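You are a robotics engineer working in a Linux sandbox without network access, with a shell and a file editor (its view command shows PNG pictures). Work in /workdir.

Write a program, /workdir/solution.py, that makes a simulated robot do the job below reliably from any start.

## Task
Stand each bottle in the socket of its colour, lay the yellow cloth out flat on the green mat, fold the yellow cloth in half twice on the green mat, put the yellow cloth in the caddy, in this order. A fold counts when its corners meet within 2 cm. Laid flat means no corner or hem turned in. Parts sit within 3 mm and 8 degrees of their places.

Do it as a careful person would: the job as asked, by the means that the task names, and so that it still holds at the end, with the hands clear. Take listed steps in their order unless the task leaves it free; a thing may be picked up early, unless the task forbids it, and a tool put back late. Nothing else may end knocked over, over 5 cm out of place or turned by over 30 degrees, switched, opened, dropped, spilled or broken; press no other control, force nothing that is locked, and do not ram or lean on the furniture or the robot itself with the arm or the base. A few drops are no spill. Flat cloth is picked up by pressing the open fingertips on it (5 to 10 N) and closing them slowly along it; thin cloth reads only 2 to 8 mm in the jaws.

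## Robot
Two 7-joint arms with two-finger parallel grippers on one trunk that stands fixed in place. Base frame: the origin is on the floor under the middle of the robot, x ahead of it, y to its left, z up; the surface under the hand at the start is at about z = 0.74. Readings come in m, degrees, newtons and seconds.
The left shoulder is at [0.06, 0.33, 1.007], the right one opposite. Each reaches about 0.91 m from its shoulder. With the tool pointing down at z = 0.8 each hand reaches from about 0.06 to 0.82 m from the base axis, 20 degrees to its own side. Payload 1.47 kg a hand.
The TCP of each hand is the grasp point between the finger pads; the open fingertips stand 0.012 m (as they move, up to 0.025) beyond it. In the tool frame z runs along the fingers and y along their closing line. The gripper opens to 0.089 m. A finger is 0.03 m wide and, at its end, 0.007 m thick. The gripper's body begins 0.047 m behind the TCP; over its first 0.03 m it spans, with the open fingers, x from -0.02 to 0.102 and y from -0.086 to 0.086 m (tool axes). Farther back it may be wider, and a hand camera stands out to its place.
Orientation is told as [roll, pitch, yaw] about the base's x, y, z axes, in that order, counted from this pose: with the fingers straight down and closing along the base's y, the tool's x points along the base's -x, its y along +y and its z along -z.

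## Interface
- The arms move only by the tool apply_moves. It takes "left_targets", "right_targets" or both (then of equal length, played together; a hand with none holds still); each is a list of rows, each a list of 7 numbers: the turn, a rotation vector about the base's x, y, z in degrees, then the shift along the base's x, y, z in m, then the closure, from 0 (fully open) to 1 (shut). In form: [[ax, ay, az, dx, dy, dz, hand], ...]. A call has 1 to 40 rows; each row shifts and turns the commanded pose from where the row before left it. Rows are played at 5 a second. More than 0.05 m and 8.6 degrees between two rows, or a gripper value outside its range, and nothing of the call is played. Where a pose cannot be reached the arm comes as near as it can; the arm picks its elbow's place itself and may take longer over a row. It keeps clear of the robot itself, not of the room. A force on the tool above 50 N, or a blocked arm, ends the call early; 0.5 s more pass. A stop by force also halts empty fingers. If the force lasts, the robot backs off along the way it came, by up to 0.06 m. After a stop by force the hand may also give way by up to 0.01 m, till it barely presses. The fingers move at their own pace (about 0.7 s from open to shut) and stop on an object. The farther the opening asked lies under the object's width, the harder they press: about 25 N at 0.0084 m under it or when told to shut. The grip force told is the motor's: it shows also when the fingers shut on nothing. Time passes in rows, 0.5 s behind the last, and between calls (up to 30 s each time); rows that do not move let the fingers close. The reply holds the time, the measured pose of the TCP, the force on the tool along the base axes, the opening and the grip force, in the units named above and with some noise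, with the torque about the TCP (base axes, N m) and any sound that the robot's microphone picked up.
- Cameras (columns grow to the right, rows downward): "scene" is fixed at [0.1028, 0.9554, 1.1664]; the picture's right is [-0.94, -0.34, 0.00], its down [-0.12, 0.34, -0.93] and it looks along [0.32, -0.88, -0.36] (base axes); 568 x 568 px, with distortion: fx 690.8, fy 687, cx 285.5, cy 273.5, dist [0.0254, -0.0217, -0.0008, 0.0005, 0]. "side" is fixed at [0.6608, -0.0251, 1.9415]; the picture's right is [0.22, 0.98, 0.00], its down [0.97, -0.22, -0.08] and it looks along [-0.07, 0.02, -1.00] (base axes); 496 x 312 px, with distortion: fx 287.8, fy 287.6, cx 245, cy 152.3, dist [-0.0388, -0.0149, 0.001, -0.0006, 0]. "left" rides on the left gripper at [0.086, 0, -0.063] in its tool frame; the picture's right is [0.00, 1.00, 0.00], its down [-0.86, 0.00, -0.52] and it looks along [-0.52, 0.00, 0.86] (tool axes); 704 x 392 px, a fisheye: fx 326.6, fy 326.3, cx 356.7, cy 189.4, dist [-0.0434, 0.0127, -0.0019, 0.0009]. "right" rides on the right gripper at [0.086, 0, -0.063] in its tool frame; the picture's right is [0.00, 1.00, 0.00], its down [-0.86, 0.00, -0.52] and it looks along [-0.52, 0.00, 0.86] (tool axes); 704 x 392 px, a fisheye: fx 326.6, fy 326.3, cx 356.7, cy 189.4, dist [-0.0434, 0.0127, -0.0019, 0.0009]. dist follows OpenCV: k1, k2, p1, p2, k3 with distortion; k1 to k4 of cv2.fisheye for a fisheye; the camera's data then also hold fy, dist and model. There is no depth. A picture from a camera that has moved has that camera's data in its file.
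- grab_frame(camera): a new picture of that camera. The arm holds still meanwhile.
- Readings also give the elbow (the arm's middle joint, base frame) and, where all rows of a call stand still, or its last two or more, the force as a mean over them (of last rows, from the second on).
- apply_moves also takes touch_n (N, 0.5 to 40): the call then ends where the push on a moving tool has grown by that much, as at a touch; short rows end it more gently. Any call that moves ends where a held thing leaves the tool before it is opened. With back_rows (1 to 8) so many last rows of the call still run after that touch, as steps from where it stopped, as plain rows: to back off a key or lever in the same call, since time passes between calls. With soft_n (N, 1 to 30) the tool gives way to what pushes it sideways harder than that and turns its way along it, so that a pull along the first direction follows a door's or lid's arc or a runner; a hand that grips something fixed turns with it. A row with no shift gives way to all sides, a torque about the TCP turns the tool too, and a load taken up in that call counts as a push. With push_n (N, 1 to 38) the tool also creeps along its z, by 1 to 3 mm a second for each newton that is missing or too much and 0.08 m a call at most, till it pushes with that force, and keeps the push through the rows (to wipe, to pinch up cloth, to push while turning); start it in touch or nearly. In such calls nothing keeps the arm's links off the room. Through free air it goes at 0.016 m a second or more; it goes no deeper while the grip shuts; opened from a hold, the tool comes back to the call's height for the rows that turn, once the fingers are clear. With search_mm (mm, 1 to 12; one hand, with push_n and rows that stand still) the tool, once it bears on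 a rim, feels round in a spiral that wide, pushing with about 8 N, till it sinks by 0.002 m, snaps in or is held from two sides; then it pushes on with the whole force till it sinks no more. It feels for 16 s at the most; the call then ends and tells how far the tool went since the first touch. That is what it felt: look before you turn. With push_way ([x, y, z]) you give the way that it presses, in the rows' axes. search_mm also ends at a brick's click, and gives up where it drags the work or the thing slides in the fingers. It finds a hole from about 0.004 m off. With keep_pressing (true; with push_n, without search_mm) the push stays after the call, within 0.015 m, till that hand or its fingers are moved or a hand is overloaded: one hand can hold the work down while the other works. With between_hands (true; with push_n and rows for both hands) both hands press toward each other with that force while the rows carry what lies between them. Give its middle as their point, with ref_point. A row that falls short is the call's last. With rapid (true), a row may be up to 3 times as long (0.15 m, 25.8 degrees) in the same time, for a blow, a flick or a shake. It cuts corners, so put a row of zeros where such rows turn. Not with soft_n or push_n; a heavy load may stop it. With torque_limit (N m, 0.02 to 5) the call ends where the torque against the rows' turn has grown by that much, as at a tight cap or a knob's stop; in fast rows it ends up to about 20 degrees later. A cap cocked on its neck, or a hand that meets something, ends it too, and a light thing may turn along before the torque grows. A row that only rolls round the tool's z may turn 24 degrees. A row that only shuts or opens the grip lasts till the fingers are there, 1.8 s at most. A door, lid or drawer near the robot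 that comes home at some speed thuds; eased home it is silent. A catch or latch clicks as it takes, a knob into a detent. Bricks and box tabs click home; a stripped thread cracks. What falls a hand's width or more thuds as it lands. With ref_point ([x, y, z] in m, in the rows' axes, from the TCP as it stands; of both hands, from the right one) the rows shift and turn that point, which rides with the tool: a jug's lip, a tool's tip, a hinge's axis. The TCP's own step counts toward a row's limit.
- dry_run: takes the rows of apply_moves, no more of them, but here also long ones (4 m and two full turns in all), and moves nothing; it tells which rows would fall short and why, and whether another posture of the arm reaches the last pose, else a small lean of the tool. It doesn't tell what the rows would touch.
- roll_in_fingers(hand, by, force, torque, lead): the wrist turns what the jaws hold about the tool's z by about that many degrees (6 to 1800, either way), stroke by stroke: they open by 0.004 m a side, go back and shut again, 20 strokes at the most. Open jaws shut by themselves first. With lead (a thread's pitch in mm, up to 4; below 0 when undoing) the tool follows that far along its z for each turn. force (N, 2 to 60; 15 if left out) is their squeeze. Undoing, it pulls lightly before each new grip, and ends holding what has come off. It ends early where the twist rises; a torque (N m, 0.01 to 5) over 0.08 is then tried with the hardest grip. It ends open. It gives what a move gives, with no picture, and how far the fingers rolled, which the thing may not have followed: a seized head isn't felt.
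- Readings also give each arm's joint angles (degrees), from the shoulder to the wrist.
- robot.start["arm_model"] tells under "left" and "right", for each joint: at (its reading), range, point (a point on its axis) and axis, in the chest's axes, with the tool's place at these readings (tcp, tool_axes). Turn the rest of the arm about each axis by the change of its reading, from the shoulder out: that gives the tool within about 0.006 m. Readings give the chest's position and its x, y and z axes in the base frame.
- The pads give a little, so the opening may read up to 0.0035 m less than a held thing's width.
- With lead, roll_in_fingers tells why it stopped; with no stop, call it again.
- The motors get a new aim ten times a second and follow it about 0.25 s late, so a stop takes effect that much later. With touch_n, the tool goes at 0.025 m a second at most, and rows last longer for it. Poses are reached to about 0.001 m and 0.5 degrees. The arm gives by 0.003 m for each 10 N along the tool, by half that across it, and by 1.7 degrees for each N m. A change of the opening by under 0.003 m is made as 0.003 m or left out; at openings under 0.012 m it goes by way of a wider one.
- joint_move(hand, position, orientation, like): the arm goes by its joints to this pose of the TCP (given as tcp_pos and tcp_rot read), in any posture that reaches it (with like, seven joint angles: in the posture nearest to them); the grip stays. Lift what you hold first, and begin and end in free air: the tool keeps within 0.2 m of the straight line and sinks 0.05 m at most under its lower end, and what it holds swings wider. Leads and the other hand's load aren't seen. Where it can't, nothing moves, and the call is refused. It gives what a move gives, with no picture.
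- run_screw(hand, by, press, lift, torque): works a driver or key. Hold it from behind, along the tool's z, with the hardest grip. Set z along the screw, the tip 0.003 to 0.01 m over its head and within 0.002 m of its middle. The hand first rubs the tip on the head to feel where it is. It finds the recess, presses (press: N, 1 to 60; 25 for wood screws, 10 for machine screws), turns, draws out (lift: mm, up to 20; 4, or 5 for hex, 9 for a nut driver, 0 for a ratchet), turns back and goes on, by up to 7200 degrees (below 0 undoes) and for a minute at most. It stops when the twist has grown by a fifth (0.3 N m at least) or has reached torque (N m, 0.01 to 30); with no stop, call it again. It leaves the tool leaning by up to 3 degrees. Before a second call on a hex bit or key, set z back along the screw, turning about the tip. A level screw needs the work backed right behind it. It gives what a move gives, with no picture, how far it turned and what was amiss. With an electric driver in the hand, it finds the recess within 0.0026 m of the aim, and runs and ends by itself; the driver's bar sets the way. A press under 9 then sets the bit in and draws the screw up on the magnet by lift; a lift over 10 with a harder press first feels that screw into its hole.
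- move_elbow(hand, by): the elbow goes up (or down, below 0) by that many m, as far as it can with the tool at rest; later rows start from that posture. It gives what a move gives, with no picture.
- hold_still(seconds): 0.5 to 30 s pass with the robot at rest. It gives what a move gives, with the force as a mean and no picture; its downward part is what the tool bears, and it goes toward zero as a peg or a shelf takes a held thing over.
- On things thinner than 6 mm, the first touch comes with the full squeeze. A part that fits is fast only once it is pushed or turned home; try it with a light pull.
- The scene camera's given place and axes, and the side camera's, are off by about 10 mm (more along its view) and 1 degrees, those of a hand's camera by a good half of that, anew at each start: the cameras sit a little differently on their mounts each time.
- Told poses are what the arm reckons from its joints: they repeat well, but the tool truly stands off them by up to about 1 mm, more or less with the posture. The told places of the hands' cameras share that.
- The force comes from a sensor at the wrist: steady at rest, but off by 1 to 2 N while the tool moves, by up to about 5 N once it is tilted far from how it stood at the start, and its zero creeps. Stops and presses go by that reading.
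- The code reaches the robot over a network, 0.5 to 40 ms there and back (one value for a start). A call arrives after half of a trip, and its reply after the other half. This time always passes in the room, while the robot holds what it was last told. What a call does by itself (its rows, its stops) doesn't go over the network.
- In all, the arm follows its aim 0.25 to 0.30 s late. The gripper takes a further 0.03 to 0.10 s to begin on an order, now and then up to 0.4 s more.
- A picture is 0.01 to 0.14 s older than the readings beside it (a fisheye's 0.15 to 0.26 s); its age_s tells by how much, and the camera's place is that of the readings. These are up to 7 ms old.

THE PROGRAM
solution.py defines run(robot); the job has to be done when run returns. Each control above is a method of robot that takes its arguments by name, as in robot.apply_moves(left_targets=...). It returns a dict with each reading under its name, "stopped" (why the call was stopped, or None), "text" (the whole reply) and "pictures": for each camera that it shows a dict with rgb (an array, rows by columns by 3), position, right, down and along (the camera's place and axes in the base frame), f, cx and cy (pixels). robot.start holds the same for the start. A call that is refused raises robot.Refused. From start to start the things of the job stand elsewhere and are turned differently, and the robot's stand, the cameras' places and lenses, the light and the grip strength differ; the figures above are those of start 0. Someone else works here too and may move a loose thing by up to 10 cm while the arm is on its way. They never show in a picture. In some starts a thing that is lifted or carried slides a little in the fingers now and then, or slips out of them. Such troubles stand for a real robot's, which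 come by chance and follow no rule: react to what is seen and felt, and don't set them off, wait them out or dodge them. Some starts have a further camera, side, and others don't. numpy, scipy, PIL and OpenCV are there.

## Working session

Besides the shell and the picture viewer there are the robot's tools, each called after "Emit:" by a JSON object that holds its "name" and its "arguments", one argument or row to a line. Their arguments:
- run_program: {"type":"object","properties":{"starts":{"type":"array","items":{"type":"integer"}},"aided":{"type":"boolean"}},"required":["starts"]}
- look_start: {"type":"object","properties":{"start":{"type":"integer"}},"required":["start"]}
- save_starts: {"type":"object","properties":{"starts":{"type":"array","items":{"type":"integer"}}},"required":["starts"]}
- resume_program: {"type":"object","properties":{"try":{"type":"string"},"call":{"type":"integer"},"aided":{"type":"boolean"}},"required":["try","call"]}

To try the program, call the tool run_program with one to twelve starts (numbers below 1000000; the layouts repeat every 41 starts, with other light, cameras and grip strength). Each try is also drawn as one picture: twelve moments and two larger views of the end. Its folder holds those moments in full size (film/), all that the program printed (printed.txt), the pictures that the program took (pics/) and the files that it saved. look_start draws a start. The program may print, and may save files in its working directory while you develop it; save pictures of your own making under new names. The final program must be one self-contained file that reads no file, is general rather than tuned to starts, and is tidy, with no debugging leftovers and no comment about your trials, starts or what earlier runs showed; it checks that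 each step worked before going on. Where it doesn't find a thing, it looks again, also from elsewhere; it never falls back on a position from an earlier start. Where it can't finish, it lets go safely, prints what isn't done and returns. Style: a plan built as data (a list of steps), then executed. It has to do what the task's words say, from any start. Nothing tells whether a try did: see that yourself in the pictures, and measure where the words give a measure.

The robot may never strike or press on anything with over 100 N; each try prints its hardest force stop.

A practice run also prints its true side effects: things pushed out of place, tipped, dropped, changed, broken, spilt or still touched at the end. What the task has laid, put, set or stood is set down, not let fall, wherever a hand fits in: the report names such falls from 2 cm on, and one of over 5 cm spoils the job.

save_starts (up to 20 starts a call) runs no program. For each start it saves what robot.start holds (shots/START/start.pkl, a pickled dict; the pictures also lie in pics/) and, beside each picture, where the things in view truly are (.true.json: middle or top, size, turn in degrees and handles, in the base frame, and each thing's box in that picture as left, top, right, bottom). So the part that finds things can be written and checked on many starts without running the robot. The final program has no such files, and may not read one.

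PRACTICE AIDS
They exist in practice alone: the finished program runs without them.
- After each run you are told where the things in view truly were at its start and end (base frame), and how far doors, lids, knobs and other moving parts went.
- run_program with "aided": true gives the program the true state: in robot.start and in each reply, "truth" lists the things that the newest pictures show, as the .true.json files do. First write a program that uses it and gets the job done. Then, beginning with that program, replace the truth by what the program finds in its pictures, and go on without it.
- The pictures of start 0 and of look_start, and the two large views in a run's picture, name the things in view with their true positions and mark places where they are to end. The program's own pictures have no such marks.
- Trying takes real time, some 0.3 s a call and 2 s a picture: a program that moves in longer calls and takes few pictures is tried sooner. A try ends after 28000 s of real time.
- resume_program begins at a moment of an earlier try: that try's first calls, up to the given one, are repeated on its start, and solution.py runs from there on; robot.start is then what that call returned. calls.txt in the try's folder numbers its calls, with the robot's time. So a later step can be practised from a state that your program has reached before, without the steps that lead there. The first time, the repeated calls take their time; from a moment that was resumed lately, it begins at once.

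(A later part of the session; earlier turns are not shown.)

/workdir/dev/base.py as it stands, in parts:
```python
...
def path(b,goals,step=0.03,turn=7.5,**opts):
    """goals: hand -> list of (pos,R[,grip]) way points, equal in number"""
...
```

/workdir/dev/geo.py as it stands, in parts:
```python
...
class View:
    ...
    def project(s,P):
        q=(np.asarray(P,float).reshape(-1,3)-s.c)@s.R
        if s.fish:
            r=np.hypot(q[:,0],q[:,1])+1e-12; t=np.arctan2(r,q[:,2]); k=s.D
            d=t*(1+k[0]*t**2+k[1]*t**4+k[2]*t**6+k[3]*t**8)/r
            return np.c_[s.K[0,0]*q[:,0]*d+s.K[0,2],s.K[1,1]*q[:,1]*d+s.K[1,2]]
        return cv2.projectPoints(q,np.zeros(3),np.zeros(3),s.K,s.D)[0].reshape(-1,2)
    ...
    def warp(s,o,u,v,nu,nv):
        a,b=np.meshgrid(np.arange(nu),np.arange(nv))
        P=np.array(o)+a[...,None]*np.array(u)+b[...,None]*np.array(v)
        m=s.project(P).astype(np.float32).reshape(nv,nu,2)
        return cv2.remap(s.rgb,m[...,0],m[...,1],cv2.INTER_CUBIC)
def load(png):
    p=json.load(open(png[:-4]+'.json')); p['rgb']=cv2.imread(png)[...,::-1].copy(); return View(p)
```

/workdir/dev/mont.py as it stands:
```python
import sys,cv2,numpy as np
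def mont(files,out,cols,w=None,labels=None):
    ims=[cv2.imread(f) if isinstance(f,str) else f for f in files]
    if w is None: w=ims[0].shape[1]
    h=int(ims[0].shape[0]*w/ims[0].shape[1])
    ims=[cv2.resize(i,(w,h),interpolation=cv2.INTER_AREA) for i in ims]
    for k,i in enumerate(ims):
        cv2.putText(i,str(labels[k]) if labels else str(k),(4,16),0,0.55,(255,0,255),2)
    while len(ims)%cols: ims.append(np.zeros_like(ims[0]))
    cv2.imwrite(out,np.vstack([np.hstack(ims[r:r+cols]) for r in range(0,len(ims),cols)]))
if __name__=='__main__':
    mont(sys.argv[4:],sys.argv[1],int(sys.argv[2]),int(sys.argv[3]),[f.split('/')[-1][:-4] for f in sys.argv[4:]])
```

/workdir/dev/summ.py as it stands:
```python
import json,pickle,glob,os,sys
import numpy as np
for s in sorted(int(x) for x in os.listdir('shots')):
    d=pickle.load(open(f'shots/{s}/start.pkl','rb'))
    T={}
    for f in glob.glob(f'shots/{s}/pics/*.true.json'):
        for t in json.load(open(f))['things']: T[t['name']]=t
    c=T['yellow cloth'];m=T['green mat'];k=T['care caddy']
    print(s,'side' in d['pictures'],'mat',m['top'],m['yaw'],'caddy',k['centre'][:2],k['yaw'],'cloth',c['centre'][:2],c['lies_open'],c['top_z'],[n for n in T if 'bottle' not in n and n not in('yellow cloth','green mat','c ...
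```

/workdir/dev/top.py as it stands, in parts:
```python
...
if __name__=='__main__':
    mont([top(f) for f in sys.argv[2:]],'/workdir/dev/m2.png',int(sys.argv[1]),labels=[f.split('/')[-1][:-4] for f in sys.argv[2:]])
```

View /workdir/start0/pics/000_left.png

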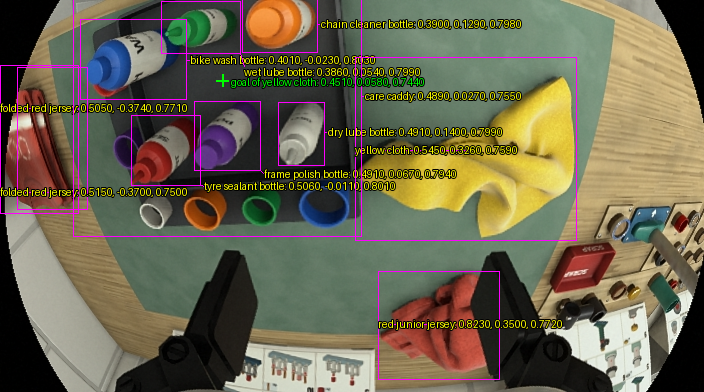

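View /workdir/start0/pics/000_right.png

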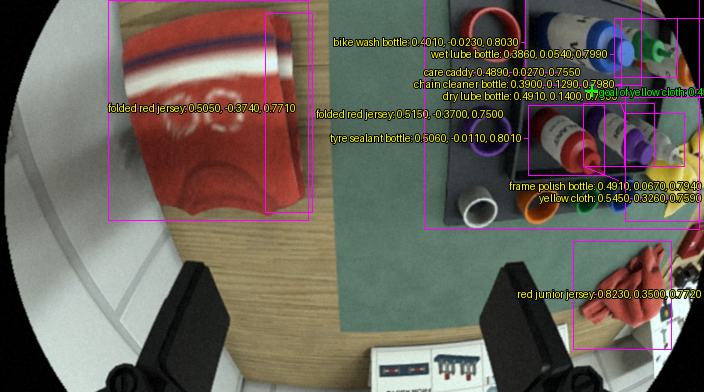

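View /workdir/start0/pics/000_scene.png

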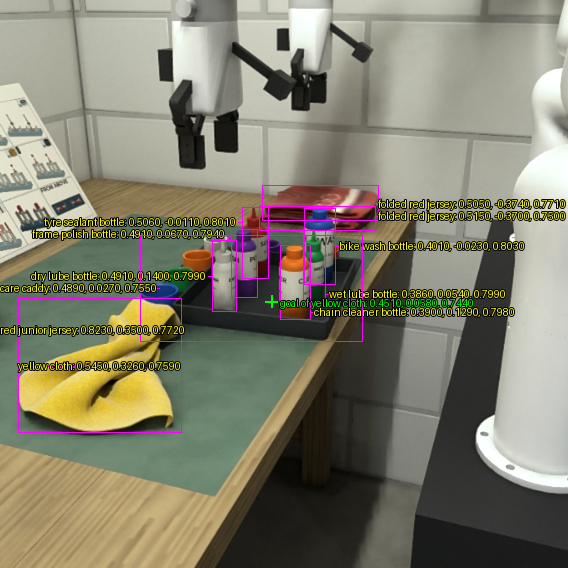

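```bash
cd /workdir; ls shots shots/1 shots/1/pics; cat shots/1/pics/*right*.true.json | python3 -c "
import json,sys
d=json.load(sys.stdin)
for t in (d['things'] if isinstance(d,dict) else d): print(t)
"; python3 dev/summ.py; ls runs/004_start1 runs/004_start1/pics
```

```text
shots:
0
1
10
11
12
13
14
15
16
17
18
19
2
20
21
22
23
24
25
26
27
28
29
3
30
31
32
33
34
35
36
37
38
39
4
40
41
42
43
44
45
46
49
5
53
58
6
7
8
9

shots/1:
pics
start.pkl

shots/1/pics:
000_left.json
000_left.png
000_left.true.json
000_right.json
000_right.png
000_right.true.json
000_scene.json
000_scene.png
000_scene.true.json
000_side.json
000_side.png
000_side.true.json
{'name': 'bike wash bottle', 'centre': [0.368, -0.117, 0.803], 'size': [0.045, 0.045, 0.118], 'yaw': -110.0, 'tilt': 0, 'foot_top_z': [0.744, 0.862], 'box': [444, 45, 511, 103]}
{'name': 'wet lube bottle', 'centre': [0.36, -0.039, 0.799], 'size': [0.031, 0.031, 0.11], 'yaw': -97.0, 'tilt': 0, 'foot_top_z': [0.744, 0.854], 'box': [503, 51, 560, 92]}
{'name': 'chain cleaner bottle', 'centre': [0.37, 0.035, 0.798], 'size': [0.04, 0.04, 0.108], 'yaw': -84.0, 'tilt': 0, 'foot_top_z': [0.744, 0.852], 'box': [547, 62, 609, 114]}
{'name': 'dry lube bottle', 'centre': [0.472, 0.037, 0.799], 'size': [0.031, 0.031, 0.11], 'yaw': -70.0, 'tilt': 0, 'foot_top_z': [0.744, 0.854], 'box': [538, 131, 585, 176]}
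{'name': 'frame polish bottle', 'centre': [0.465, -0.035, 0.794], 'size': [0.036, 0.036, 0.101], 'yaw': -70.0, 'tilt': 0, 'foot_top_z': [0.744, 0.845], 'box': [497, 123, 547, 174]}
{'name': 'tyre sealant bottle', 'centre': [0.474, -0.115, 0.801], 'size': [0.042, 0.042, 0.114], 'yaw': -70.0, 'tilt': 0, 'foot_top_z': [0.744, 0.858], 'box': [442, 124, 489, 180]}
{'name': 'yellow cloth', 'centre': [0.503, 0.299, 0.76], 'corners': [[0.388, 0.401, 0.741], [0.512, 0.152, 0.748], [0.598, 0.312, 0.741], [0.53, 0.426, 0.783]], 'top_z': 0.799, 'own_corners': [[0.525, 0.154, 0.741], [0.514, 0.3, 0.741], [0.388, 0.401, 0.741], [0.598, 0.312, 0.741]], 'lies_open': 0.3, 'box': [581, 90, 683, 205]}
{'name': 'green mat', 'top': [0.56, 0.125, 0.74], 'size': [0.75, 0.54], 'yaw': -90.0}
{'name': 'caddy', 'top': [0.425, -0.041, 0.744], 'size': [0.232, 0.21], 'yaw': -90.0}
{'name': 'folded red jersey', 'centre': [0.455, -0.375, 0.771], 'size': [0.189, 0.229, 0.021], 'yaw': -89.0, 'tilt': 0, 'foot_top_z': [0.761, 0.782], 'box': [187, 45, 339, 207]}
{'name': 'care caddy', 'centre': [0.46, -0.075, 0.755], 'size': [0.312, 0.292, 0.03], 'yaw': -90.0, 'tilt': 0, 'foot_top_z': [0.74, 0.77], 'box': [372, 16, 606, 221]}
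{'name': 'folded red jersey', 'centre': [0.465, -0.37, 0.75], 'size': [0.189, 0.229, 0.021], 'yaw': -91.0, 'tilt': 0, 'foot_top_z': [0.738, 0.762], 'box': [319, 52, 342, 189]}
0 True mat [0.61, 0.125, 0.74] -90.0 caddy [0.489, 0.027] -85.0 cloth [0.545, 0.326] 0.32 0.799 ['red junior jersey'] [0.0, 0.0, 0.0]
1 True mat [0.56, 0.125, 0.74] -90.0 caddy [0.46, -0.075] -90.0 cloth [0.503, 0.299] 0.3 0.799 [] [0.0, 0.0, 0.1]
2 True mat [0.56, 0.125, 0.74] -90.0 caddy [0.46, -0.075] -90.0 cloth [0.505, 0.372] 0.27 0.802 [] [0.0, 0.0, 0.0]
3 True mat [0.51, 0.125, 0.74] -90.0 caddy [0.41, -0.075] -90.0 cloth [0.466, 0.319] 0.3 0.811 ['red junior jersey'] [0.0, 0.0, 0.1]
4 True mat [0.56, 0.125, 0.74] -90.0 caddy [0.46, -0.075] -90.0 cloth [0.498, 0.275] 0.32 0.797 [] [0.0, 0.0, 0.0]
5 True mat [0.56, 0.125, 0.74] -90.0 caddy [0.436, 0.016] -87.0 cloth [0.495, 0.326] 0.32 0.798 [] [0.0, 0.0, 0.0]
6 True mat [0.56, 0.125, 0.74] -90.0 caddy [0.46, -0.075] -90.0 cloth [0.531, 0.331] 0.31 0.797 [] [0.1, 0.0, 0.0]
7 True mat [0.56, 0.125, 0.74] -90.0 caddy [0.46, -0.075] -90.0 cloth [0.501, 0.369] 0.29 0.806 [] [0.0, 0.0, 0.0]
8 True mat [0.61, 0.125, 0.74] -90.0 caddy [0.603, 0.044] 89.0 cloth [0.545, 0.326] 0.31 0.799 [] [0.0, 0.0, 0.0]
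9 True mat [0.56, 0.125, 0.74] -90.0 caddy [0.46, -0.075] -90.0 cloth [0.53, 0.347] 0.19 0.823 [] [0.0, 0.1, 0.0]
10 True mat [0.56, 0.125, 0.74] -90.0 caddy [0.493, 0.031] -93.0 cloth [0.495, 0.326] 0.32 0.798 ['red junior jersey'] [0.0, 0.0, 0.0]
11 True mat [0.56, 0.025, 0.74] -90.0 caddy [0.442, -0.053] -99.0 cloth [0.494, 0.226] 0.31 0.803 [] [0.0, 0.0, 0.0]
12 True mat [0.56, 0.125, 0.74] -90.0 caddy [0.44, 0.003] 3.0 cloth [0.495, 0.326] 0.32 0.798 [] [0.0, 0.0, 0.0]
13 True mat [0.56, 0.125, 0.74] -90.0 caddy [0.46, -0.075] -90.0 cloth [0.524, 0.317] 0.3 0.801 [] [0.0, 0.0, 0.0]
14 True mat [0.56, 0.125, 0.74] -90.0 caddy [0.46, -0.075] -90.0 cloth [0.529, 0.298] 0.29 0.806 ['red junior jersey'] [0.0, -0.1, -0.2]
15 True mat [0.56, 0.125, 0.74] -90.0 caddy [0.46, -0.075] -90.0 cloth [0.482, 0.352] 0.3 0.788 [] [0.0, -0.1, 0.0]
16 True mat [0.56, 0.125, 0.74] -90.0 caddy [0.46, -0.075] -90.0 cloth [0.479, 0.331] 0.32 0.805 [] [0.0, 0.0, 0.0]
17 True mat [0.56, 0.125, 0.74] -90.0 caddy [0.428, -0.085] 91.0 cloth [0.495, 0.326] 0.32 0.798 [] [0.0, 0.0, 0.0]
18 True mat [0.56, 0.125, 0.74] -90.0 caddy [0.439, 0.054] -81.0 cloth [0.5, 0.326] 0.21 0.805 ['red junior jersey', 'scrap tin', 'pedal leaflet', 'new bearing'] [0.0, 0.0, 0.0]
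19 True mat [0.51, 0.025, 0.74] -90.0 caddy [0.41, -0.175] -90.0 cloth [0.449, 0.246] 0.31 0.798 ['red junior jersey'] [0.0, 0.0, 0.0]
20 True mat [0.61, 0.125, 0.74] -90.0 caddy [0.586, 0.063] -176.0 cloth [0.544, 0.33] 0.31 0.808 [] [-0.2, 0.1, 0.4]
21 True mat [0.56, 0.125, 0.74] -90.0 caddy [0.46, -0.075] -90.0 cloth [0.471, 0.305] 0.26 0.803 [] [0.0, 0.0, 0.1]
22 True mat [0.51, 0.125, 0.74] -90.0 caddy [0.455, 0.043] -178.0 cloth [0.445, 0.326] 0.32 0.798 ['red junior jersey', 'scrap tin', 'new bearing', 'short black stem'] [-0.1, 0.0, 0.1]
23 True mat [0.56, 0.125, 0.74] -90.0 caddy [0.449, 0.03] 85.0 cloth [0.495, 0.326] 0.32 0.798 [] [0.1, 0.0, -0.1]
24 True mat [0.61, 0.125, 0.74] -90.0 caddy [0.51, -0.075] -90.0 cloth [0.504, 0.279] 0.29 0.796 [] [0.0, 0.0, 0.0]
25 True mat [0.56, 0.125, 0.74] -90.0 caddy [0.46, -0.075] -90.0 cloth [0.536, 0.301] 0.26 0.818 [] [0.0, 0.0, 0.1]
26 True mat [0.61, 0.125, 0.74] -90.0 caddy [0.51, -0.075] -90.0 cloth [0.551, 0.304] 0.22 0.801 [] [0.0, 0.0, 0.1]
27 True mat [0.56, 0.125, 0.74] -90.0 caddy [0.424, 0.03] 92.0 cloth [0.495, 0.326] 0.32 0.798 [] [0.0, 0.0, 0.1]
28 True mat [0.61, 0.125, 0.74] -90.0 caddy [0.51, -0.075] -90.0 cloth [0.542, 0.258] 0.31 0.794 [] [-0.1, -0.1, 0.0]
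29 True mat [0.56, 0.125, 0.74] -90.0 caddy [0.46, -0.075] -90.0 cloth [0.501, 0.314] 0.19 0.821 [] [0.0, 0.0, -0.1]
30 True mat [0.51, 0.125, 0.74] -90.0 caddy [0.41, -0.075] -90.0 cloth [0.439, 0.302] 0.26 0.791 [] [0.1, 0.1, 0.0]
31 True mat [0.56, 0.075, 0.74] -90.0 caddy [0.46, -0.125] -90.0 cloth [0.47, 0.241] 0.29 0.8 ['red junior jersey'] [0.0, 0.0, 0.1]
32 True mat [0.51, 0.075, 0.74] -90.0 caddy [0.424, -0.007] -86.0 cloth [0.447, 0.279] 0.31 0.806 ['red junior jersey'] [0.0, 0.0, 0.0]
33 True mat [0.56, 0.125, 0.74] -90.0 caddy [0.485, 0.061] -175.0 cloth [0.496, 0.327] 0.31 0.808 [] [0.1, 0.0, 0.2]
34 True mat [0.61, 0.025, 0.74] -90.0 caddy [0.51, -0.175] -90.0 cloth [0.558, 0.262] 0.25 0.802 [] [-0.1, -0.2, 0.0]
35 True mat [0.56, 0.125, 0.74] -90.0 caddy [0.46, -0.075] -90.0 cloth [0.516, 0.354] 0.32 0.799 [] [0.0, 0.1, 0.1]
36 True mat [0.56, 0.125, 0.74] -90.0 caddy [0.422, -0.035] 88.0 cloth [0.495, 0.326] 0.32 0.798 [] [0.1, 0.0, 0.1]
37 True mat [0.56, 0.125, 0.74] -90.0 caddy [0.46, -0.075] -90.0 cloth [0.516, 0.294] 0.19 0.814 [] [0.0, 0.0, 0.0]
38 True mat [0.61, 0.125, 0.74] -90.0 caddy [0.51, -0.075] -90.0 cloth [0.508, 0.328] 0.32 0.792 [] [0.0, 0.0, 0.0]
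39 True mat [0.61, 0.125, 0.74] -90.0 caddy [0.597, 0.038] 171.0 cloth [0.545, 0.326] 0.32 0.799 ['red junior jersey'] [0.0, 0.0, 0.0]
40 True mat [0.56, 0.125, 0.74] -90.0 caddy [0.46, -0.075] -90.0 cloth [0.531, 0.316] 0.33 0.793 [] [0.0, 0.0, 0.0]
41 True mat [0.61, 0.125, 0.74] -90.0 caddy [0.489, 0.027] -85.0 cloth [0.545, 0.326] 0.32 0.799 [] [0.0, -0.2, 0.0]
42 True mat [0.56, 0.125, 0.74] -90.0 caddy [0.46, -0.075] -90.0 cloth [0.503, 0.298] 0.3 0.799 [] [0.0, 0.0, 0.0]
43 True mat [0.56, 0.125, 0.74] -90.0 caddy [0.46, -0.075] -90.0 cloth [0.505, 0.371] 0.27 0.802 [] [0.0, 0.0, 0.0]
44 True mat [0.51, 0.125, 0.74] -90.0 caddy [0.41, -0.075] -90.0 cloth [0.466, 0.319] 0.3 0.811 [] [0.0, 0.0, 0.0]
45 True mat [0.56, 0.125, 0.74] -90.0 caddy [0.46, -0.075] -90.0 cloth [0.498, 0.275] 0.32 0.797 [] [0.0, 0.0, 0.0]
46 True mat [0.56, 0.125, 0.74] -90.0 caddy [0.436, 0.016] -87.0 cloth [0.495, 0.326] 0.32 0.798 [] [0.0, 0.0, 0.0]
49 True mat [0.61, 0.125, 0.74] -90.0 caddy [0.603, 0.044] 89.0 cloth [0.545, 0.326] 0.31 0.799 [] [0.0, 0.0, 0.1]
53 True mat [0.56, 0.125, 0.74] -90.0 caddy [0.44, 0.003] 3.0 cloth [0.495, 0.326] 0.32 0.798 [] [0.0, 0.0, 0.0]
58 True mat [0.56, 0.125, 0.74] -90.0 caddy [0.428, -0.085] 91.0 cloth [0.495, 0.326] 0.32 0.798 [] [0.0, 0.0, 0.0]
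runs/004_start1:
calls.txt
film
film.png
pics
printed.txt
solution.py
v01_left.pkl
v02_left.pkl
v03_left.pkl
v04_left.pkl
v05_left.pkl
v06_left.pkl
v07_left.pkl

runs/004_start1/pics:
000_left.json
000_left.png
000_right.json
000_right.png
000_scene.json
000_scene.png
000_side.json
000_side.png
003_left.json
003_left.png
006_left.json
006_left.png
008_left.json
008_left.png
010_left.json
010_left.png
012_left.json
012_left.png
015_left.json
015_left.png
017_left.json
017_left.png
```

```bash
cd /workdir; cat runs/004_start1/solution.py | tail -30; python3 dev/mont.py dev/m1.png 2 704 runs/004_start1/pics/0{03,06,08,10,12,15}_left.png; cat runs/004_start1/printed.txt | head -40
```

```text
        print('move n',n,'t',s.last['time_s'],'real %.1f'%(time.time()-t),'stop',s.last['stopped'],'pics',list(s.last.get('pictures',{})),*[(h,s.last[h+'_tcp_pos'],s.last[h+'_tcp_rot'],'F',s.last[h+'_force'],'gap',s.last[h+'_finger_gap'],s.last[h+'_finger_force']) for h in goals])
        return s.last
    def snap(s, cam, name=None):
        t=time.time()
        r = s.r.grab_frame(camera=cam)
        s.n += 1
        d = dict(r); d['state']={k:v for k,v in s.last.items() if k!='pictures'}
        pickle.dump(d, open('%s.pkl'%(name or 'v%02d_%s'%(s.n,cam)),'wb'))
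        s.snapr=r
        return r
    def cloth(s, r=None):
        r = r or s.snapr
        tr = r.get('truth')
        if isinstance(tr,dict): tr=tr.get('things',tr)
        for t in tr or []:
            if t['name']=='yellow cloth': return t
def run(robot):
    print(os.getcwd(), os.listdir('.'), os.path.exists('/workdir/dev/base.py'))
    b=Bot(robot)
    print(robot.start['truth'])
    print([m for m in dir(robot) if not m.startswith('_')])
    b.move(right=([0.35,-0.42,1.05],ori(0)))
    print(b.last['text']); print(b.last.keys())
    k=0
    for p,R in [([0.46,-0.07,1.02],ori(0,25)),([0.52,-0.07,0.93],ori(0,25)),([0.55,-0.07,0.93],ori(-45,25)),([0.46,-0.10,0.98],ori(-90,25)),([0.46,-0.04,0.98],ori(45,25)),([0.40,0.13,0.85],ori(-90,-45))]:
        b.move(left=(p,R))
        t=time.time(); r=b.snap('left'); print('snap real',time.time()-t, r.keys(), r.get('time_s'))
    print(r['text'])
    b.move(left=([0.45,0.3,1.0],ori(0,25)))
    b.snap('left'); print(b.cloth())
/workdir/runs/004_start1 ['.link', 'solution.py', 'printed.txt', 'pics'] True
[{'name': 'bike wash bottle', 'centre': [0.368, -0.117, 0.803], 'size': [0.045, 0.045, 0.118], 'yaw': -110.0, 'tilt': 0, 'foot_top_z': [0.744, 0.862]}, {'name': 'wet lube bottle', 'centre': [0.36, -0.039, 0.799], 'size': [0.031, 0.031, 0.11], 'yaw': -97.0, 'tilt': 0, 'foot_top_z': [0.744, 0.854]}, {'name': 'chain cleaner bottle', 'centre': [0.37, 0.035, 0.798], 'size': [0.04, 0.04, 0.108], 'yaw': -84.0, 'tilt': 0, 'foot_top_z': [0.744, 0.852]}, {'name': 'dry lube bottle', 'centre': [0.472, 0.037, 0.799], 'size': [0.031, 0.031, 0.11], 'yaw': -70.0, 'tilt': 0, 'foot_top_z': [0.744, 0.854]}, {'name': 'frame polish bottle', 'centre': [0.465, -0.035, 0.794], 'size': [0.036, 0.036, 0.101], 'yaw': -70.0, 'tilt': 0, 'foot_top_z': [0.744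, 0.845]}, {'name': 'tyre sealant bottle', 'centre': [0.474, -0.115, 0.801], 'size': [0.042, 0.042, 0.114], 'yaw': -70.0, 'tilt': 0, 'foot_top_z': [0.744, 0.858]}, {'name': 'yellow cloth', 'centre': [0.503, 0.299, 0.76], 'corners': [[0.388, 0.401, 0.741], [0.512, 0.152, 0.748], [0.598, 0.312, 0.741], [0.53, 0.426, 0.783]], 'top_z': 0.799, 'own_corners': [[0.525, 0.154, 0.741], [0.514, 0.3, 0.741], [0.388, 0.401, 0.741], [0.598, 0.312, 0.741]], 'lies_open': 0.3}, {'name': 'green mat', 'top': [0.56, 0.125, 0.74], 'size': [0.75, 0.54], 'yaw': -90.0}, {'name': 'caddy', 'top': [0.425, -0.041, 0.744], 'size': [0.232, 0.21], 'yaw': -90.0}, {'name': 'folded red jersey', 'centre': [0.455, -0.375, 0.771], 'size': [0.189, 0.229, 0.021], 'yaw': -89.0, 'tilt': 0, 'foot_top_z': [0.761, 0.782]}, {'name': 'care caddy', 'centre': [0.46, -0.075, 0.755], 'size': [0.312, 0.292, 0.03], 'yaw': -90.0, 'tilt': 0, 'foot_top_z': [0.74, 0.77]}, {'name': 'folded red jersey', 'centre': [0.465, -0.37, 0.75], 'size': [0.189, 0.229, 0.021], 'yaw': -91.0, 'tilt': 0, 'foot_top_z': [0.738, 0.762]}]
['Refused', 'start']
move n 5 t 2.0 real 1.1 stop stopped in row 4 (right hand): the arm was blocked; the commanded pose is now the measured one pics [] ('right', [0.3745, -0.3122, 1.0694], [0.1, 0.3, 0.1], 'F', [-0.3, 0.3, 0.3], 'gap', 0.0889, 0.1)
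time_s: 2.0
left_tcp_pos: [0.4368, 0.1528, 1.0227]
left_tcp_rot: [0.0, 0.0, 0.1]
left_force: [-0.3, -0.1, 0.0]
left_moment: [0.0, -0.03, 0.0]
left_finger_gap: 0.0889
left_finger_force: 0.0
left_joint angles: [39.9, -12.2, -13.4, 120.3, -3.0, 71.6, -152.2]
left_elbow: [0.0579, 0.3471, 1.3041]
right_tcp_pos: [0.3745, -0.3122, 1.0694]
right_tcp_rot: [0.1, 0.3, 0.1]
right_force: [-0.3, 0.3, 0.3]
right_moment: [-0.05, -0.05, 0.01]
right_finger_gap: 0.0889
right_finger_force: 0.1
right_joint angles: [13.6, -32.0, -7.7, 129.1, -4.0, 83.0, -172.5]
right_elbow: [-0.0469, -0.363, 1.2831]
right joints allow a turn about the tool's z of: [360.0, -80.0]
the right forearm leant on something, up to 43 N
chest position: [0.0001, -0.0002, 1.0069]
chest axes: [[1.0, 0.0, 0.0], [0.0, 1.0, 0.0001], [0.0, -0.0001, 1.0]]
hardest press of base, trunk or arm so far: 43 N
stops so far: 1
stopped in row 4 (right hand): the arm was blocked; the commanded pose is now the measured one
dict_keys(['stopped', 'text', 'time_s', 'left_tcp_pos', 'left_tcp_rot', 'left_force', 'left_moment', 'left_finger_gap', 'left_finger_force', 'left_joint angles', 'left_elbow', 'right_tcp_pos', 'right_tcp_rot', 'right_force', 'right_moment', 'right_finger_gap', 'right_finger_force', 'right_joint angles', 'right_elbow', "right joints allow a turn about the tool's z of", 'the right forearm leant on something, up to 43 N', 'chest position', 'chest axes', 'hardest press of base, trunk or arm so far', 'stops so far', 'stopped in row 4 (right hand)', 'truth', 'pictures'])
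move n 6 t 4.0 real 1.0 stop None pics [] ('left', [0.4602, -0.0702, 1.0199], [0.0, 25.2, 0.0], 'F', [-0.4, 0.0, -0.2], 'gap', 0.0889, 0.0)
snap real 1.5708017349243164 dict_keys(['stopped', 'text', 'taken', 'truth', 'pictures']) None
move n 3 t 5.3 real 0.8 stop None pics [] ('left', [0.5195, -0.0694, 0.9298], [-0.1, 24.8, -0.1], 'F', [-0.1, -0.3, -0.4], 'gap', 0.0889, 0.1)
snap real 1.5733885765075684 dict_keys(['stopped', 'text', 'taken', 'truth', 'pictures']) None
move n 6 t 6.2 real 0.6 stop None pics [] ('left', [0.5223, -0.0695, 0.9297], [-0.1, 24.8, -4.0], 'F', [-0.1, 0.2, -0.5], 'gap', 0.0889, 0.1)
snap real 1.1813454627990723 dict_keys(['stopped', 'text', 'taken', 'truth', 'pictures']) None
move n 11 t 7.0 real 0.6 stop None pics [] ('left', [0.5196, -0.0699, 0.9308], [0.0, 24.7, -5.2], 'F', [-0.2, -0.4, -0.3], 'gap', 0.0889, 0.1)
snap real 1.1934986114501953 dict_keys(['stopped', 'text', 'taken', 'truth', 'pictures']) None
move n 7 t 9.1 real 1.2 stop None pics [] ('left', [0.4611, -0.0387, 0.9804], [-0.2, 25.1, 44.9], 'F', [0.1, 0.0, 0.6], 'gap', 0.0889, 0.0)
snap real 1.1890358924865723 dict_keys(['stopped', 'text', 'taken', 'truth', 'pictures']) None
move n 18 t 14.6 real 3.1 stop None pics [] ('left', [0.4103, 0.1002, 0.8727], [-15.7, -35.7, -59.4], 'F', [0.2, -0.1, -0.1], 'gap', 0.0889, 0.1)
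```

View /workdir/dev/m1.png

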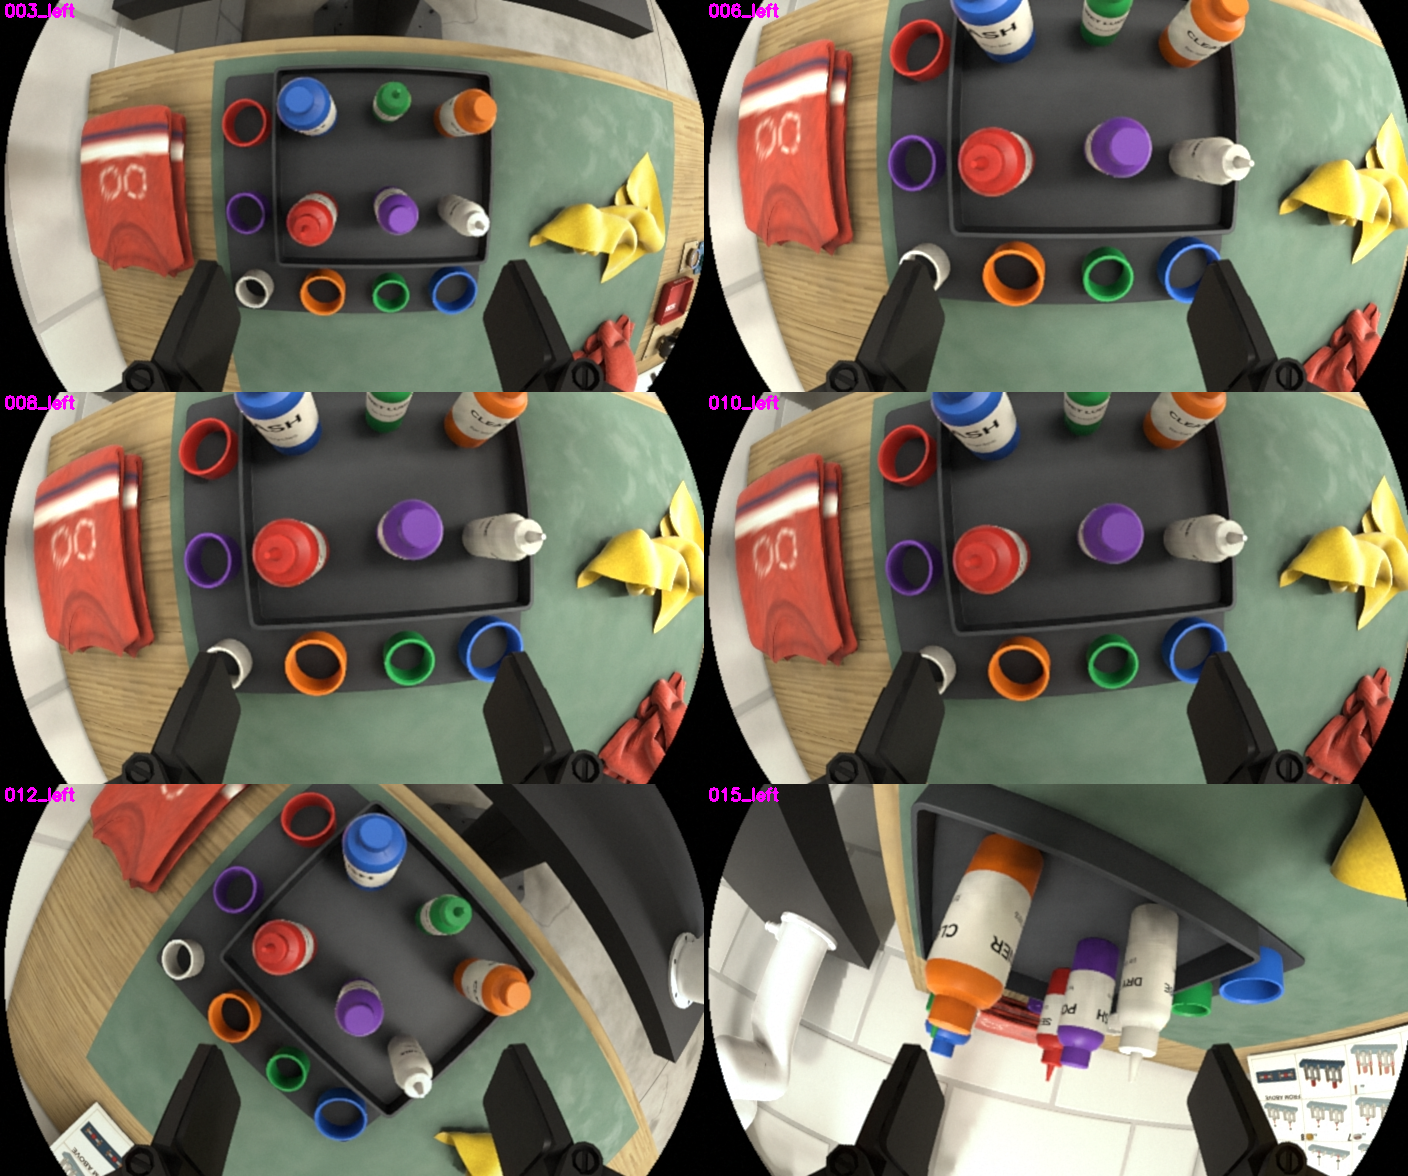

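```bash
cd /workdir; cat > dev/a1.py <<'E'
import sys; sys.path.insert(0,'dev')
from geo import *; from mont import mont
v=load('runs/004_start1/pics/003_left.png')
res=0.0004
im=v.warp([0.28,-0.25,0.769],[0,res,0],[res,0,0],int(0.36/res),int(0.36/res))[...,::-1].copy()
for x in np.arange(0.3,0.64,0.02):
    for y in np.arange(-0.24,0.11,0.02):
        p=(int((y+0.25)/res),int((x-0.28)/res)); cv2.circle(im,p,1,(0,255,255),-1)
    cv2.putText(im,'%.2f'%x,(0,p[1]),0,0.4,(0,255,255))
for y in np.arange(-0.24,0.11,0.02): cv2.putText(im,'%.2f'%y,(int((y+0.25)/res)-15,12),0,0.4,(0,255,255))
# side views of bottles
v=load('runs/004_start1/pics/015_left.png')
cv2.imwrite('dev/m1.png',im)
B={'blue':(0.368,-0.117),'green':(0.36,-0.039),'orange':(0.37,0.035),'white':(0.472,0.037),'purple':(0.465,-0.035),'red':(0.474,-0.115)}
import glob
ims=[]
for f in ['runs/004_start1/pics/015_left.png','shots/1/pics/000_scene.png','shots/1/pics/000_left.png']:
  v=load(f)
  for k,p in B.items():
    d=np.array(p)-v.c[:2]; d/=np.linalg.norm(d); u=np.array([d[1],-d[0],0]); r=0.0004
    im=v.warp(np.array([*p,0.874])-u*0.04,u*r,[0,0,-r],200,350)[...,::-1].copy()
    for z in np.arange(0.744,0.87,0.01):
        for s in (-0.02,-0.01,0,0.01,0.02): cv2.circle(im,(int(100+s/r),int((0.874-z)/r)),1,(0,255,255),-1)
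    ims.append(im)
mont(ims,'dev/m2.png',6)
E
python3 dev/a1.py
```

```text
(no output)
```

View /workdir/dev/m1.png

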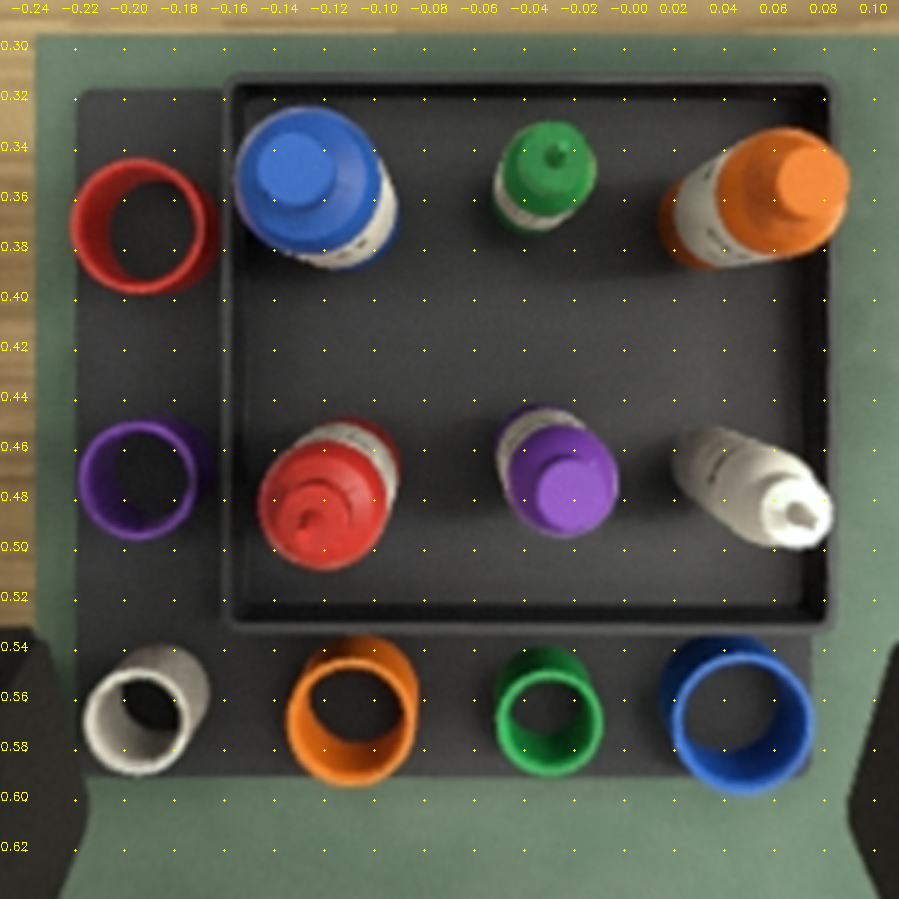

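View /workdir/dev/m2.png

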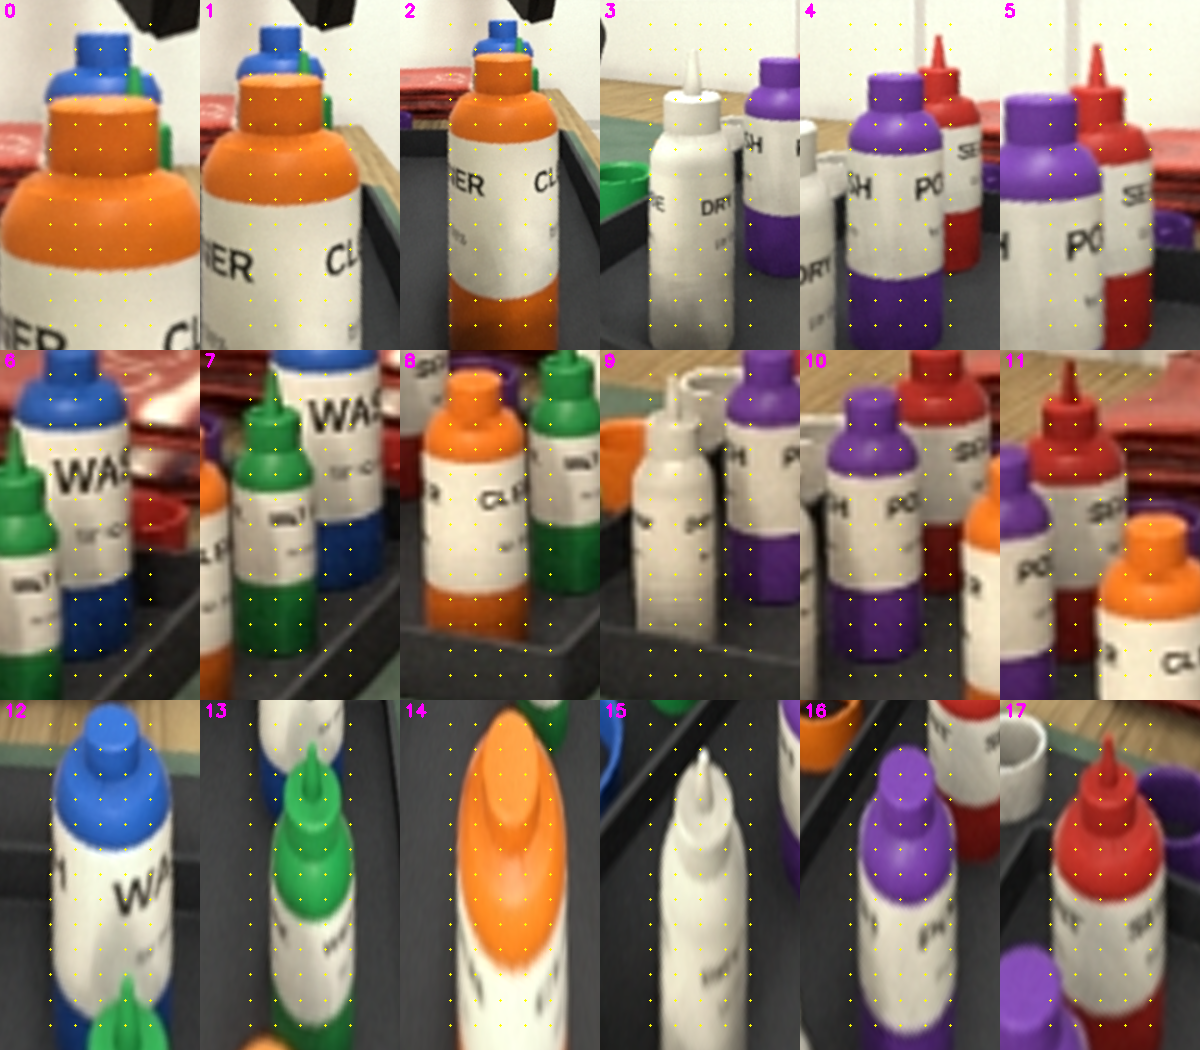

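```bash
cd /workdir; python3 - <<'E'
import sys; sys.path.insert(0,'dev')
from mont import mont
mont(['shots/%d/pics/000_left.png'%i for i in range(0,36)],'dev/m1.png',5,352)
E
cat > dev/a2.py <<'E'
import sys; sys.path.insert(0,'dev')
from geo import *
import glob
names={'bike wash bottle':'blue','wet lube bottle':'green','chain cleaner bottle':'orange','dry lube bottle':'white','frame polish bottle':'purple','tyre sealant bottle':'red'}
from collections import defaultdict
out=defaultdict(list)
for s in range(47):
  for cam in ('left','right'):
    f='shots/%d/pics/000_%s.png'%(s,cam); v=load(f); tr=json.load(open(f[:-4]+'.true.json')); tr=tr['things'] if isinstance(tr,dict) else tr
    def col(P):
        u=v.project(P)[0]
        if 30<u[0]<670 and 3<u[1]<250: return np.median(v.rgb[int(u[1])-2:int(u[1])+3,int(u[0])-2:int(u[0])+3].reshape(-1,3),0)
    for t in tr:
        c=None
        if t['name'] in names: k=names[t['name']]; c=col([*t['centre'][:2],t['foot_top_z'][1]-(0.035 if k in('green','white','red') else 0.017)])
        elif t['name']=='yellow cloth': k='cloth'; c=col(t['centre'])
        elif t['name']=='caddy': k='tray'; c=col(t['top'])
        elif t['name']=='green mat': k='mat'; c=col(np.array(t['top'])+[-0.24,0.34,0] if cam=='left' else np.array(t['top'])+[0.1,-0.35,0])
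        if c is not None: out[k].append(c)
for k,c in out.items():
    c=np.array(c); h=cv2.cvtColor(c[None].astype(np.uint8),cv2.COLOR_RGB2HSV_FULL)[0].astype(float); h[:,0]=(h[:,0]*360/256+30)%360-30
    print(k,len(c),'rgb',np.median(c,0),*['%s %s'%(n,np.percentile(h[:,i],[0,5,50,95,100]).round()) for i,n in enumerate('HSV')])
E
python3 dev/a2.py
```

```text
blue 85 rgb [ 33.  66. 129.] H [217. 218. 219. 222. 229.] S [ 97. 141. 179. 207. 217.] V [ 42.  56. 129. 193. 229.]
green 81 rgb [32. 97. 46.] H [  0. 125. 132. 138. 198.] S [  0. 120. 172. 193. 207.] V [  0.  53.  97. 150. 175.]
orange 70 rgb [199.5  99.5  32.5] H [20. 20. 24. 29. 42.] S [ 83. 175. 214. 240. 247.] V [ 84.  96. 200. 255. 255.]
white 82 rgb [159.  150.  130.5] H [15. 30. 38. 60. 83.] S [ 8. 17. 43. 62. 83.] V [ 77.  96. 159. 234. 250.]
purple 86 rgb [ 80.   40.5 103.5] H [ 11. 268. 276. 284. 295.] S [ 27. 116. 151. 174. 179.] V [ 21.  52. 104. 163. 181.]
red 89 rgb [122.  29.  22.] H [-3.  3.  4.  6.  7.] S [ 76. 174. 210. 223. 238.] V [ 59.  75. 122. 178. 207.]
cloth 77 rgb [222. 183.  60.] H [41. 42. 45. 53. 58.] S [105. 138. 185. 206. 210.] V [169. 176. 222. 254. 255.]
mat 63 rgb [114. 131. 107.] H [ 82.  86. 103. 127. 146.] S [32. 35. 45. 54. 57.] V [ 85.  91. 131. 166. 186.]
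tray 92 rgb [57.  54.5 54. ] H [-30.   0.  30. 240. 285.] S [  0.   4.  19.  96. 219.] V [ 33.  40.  58.  99. 161.]
```

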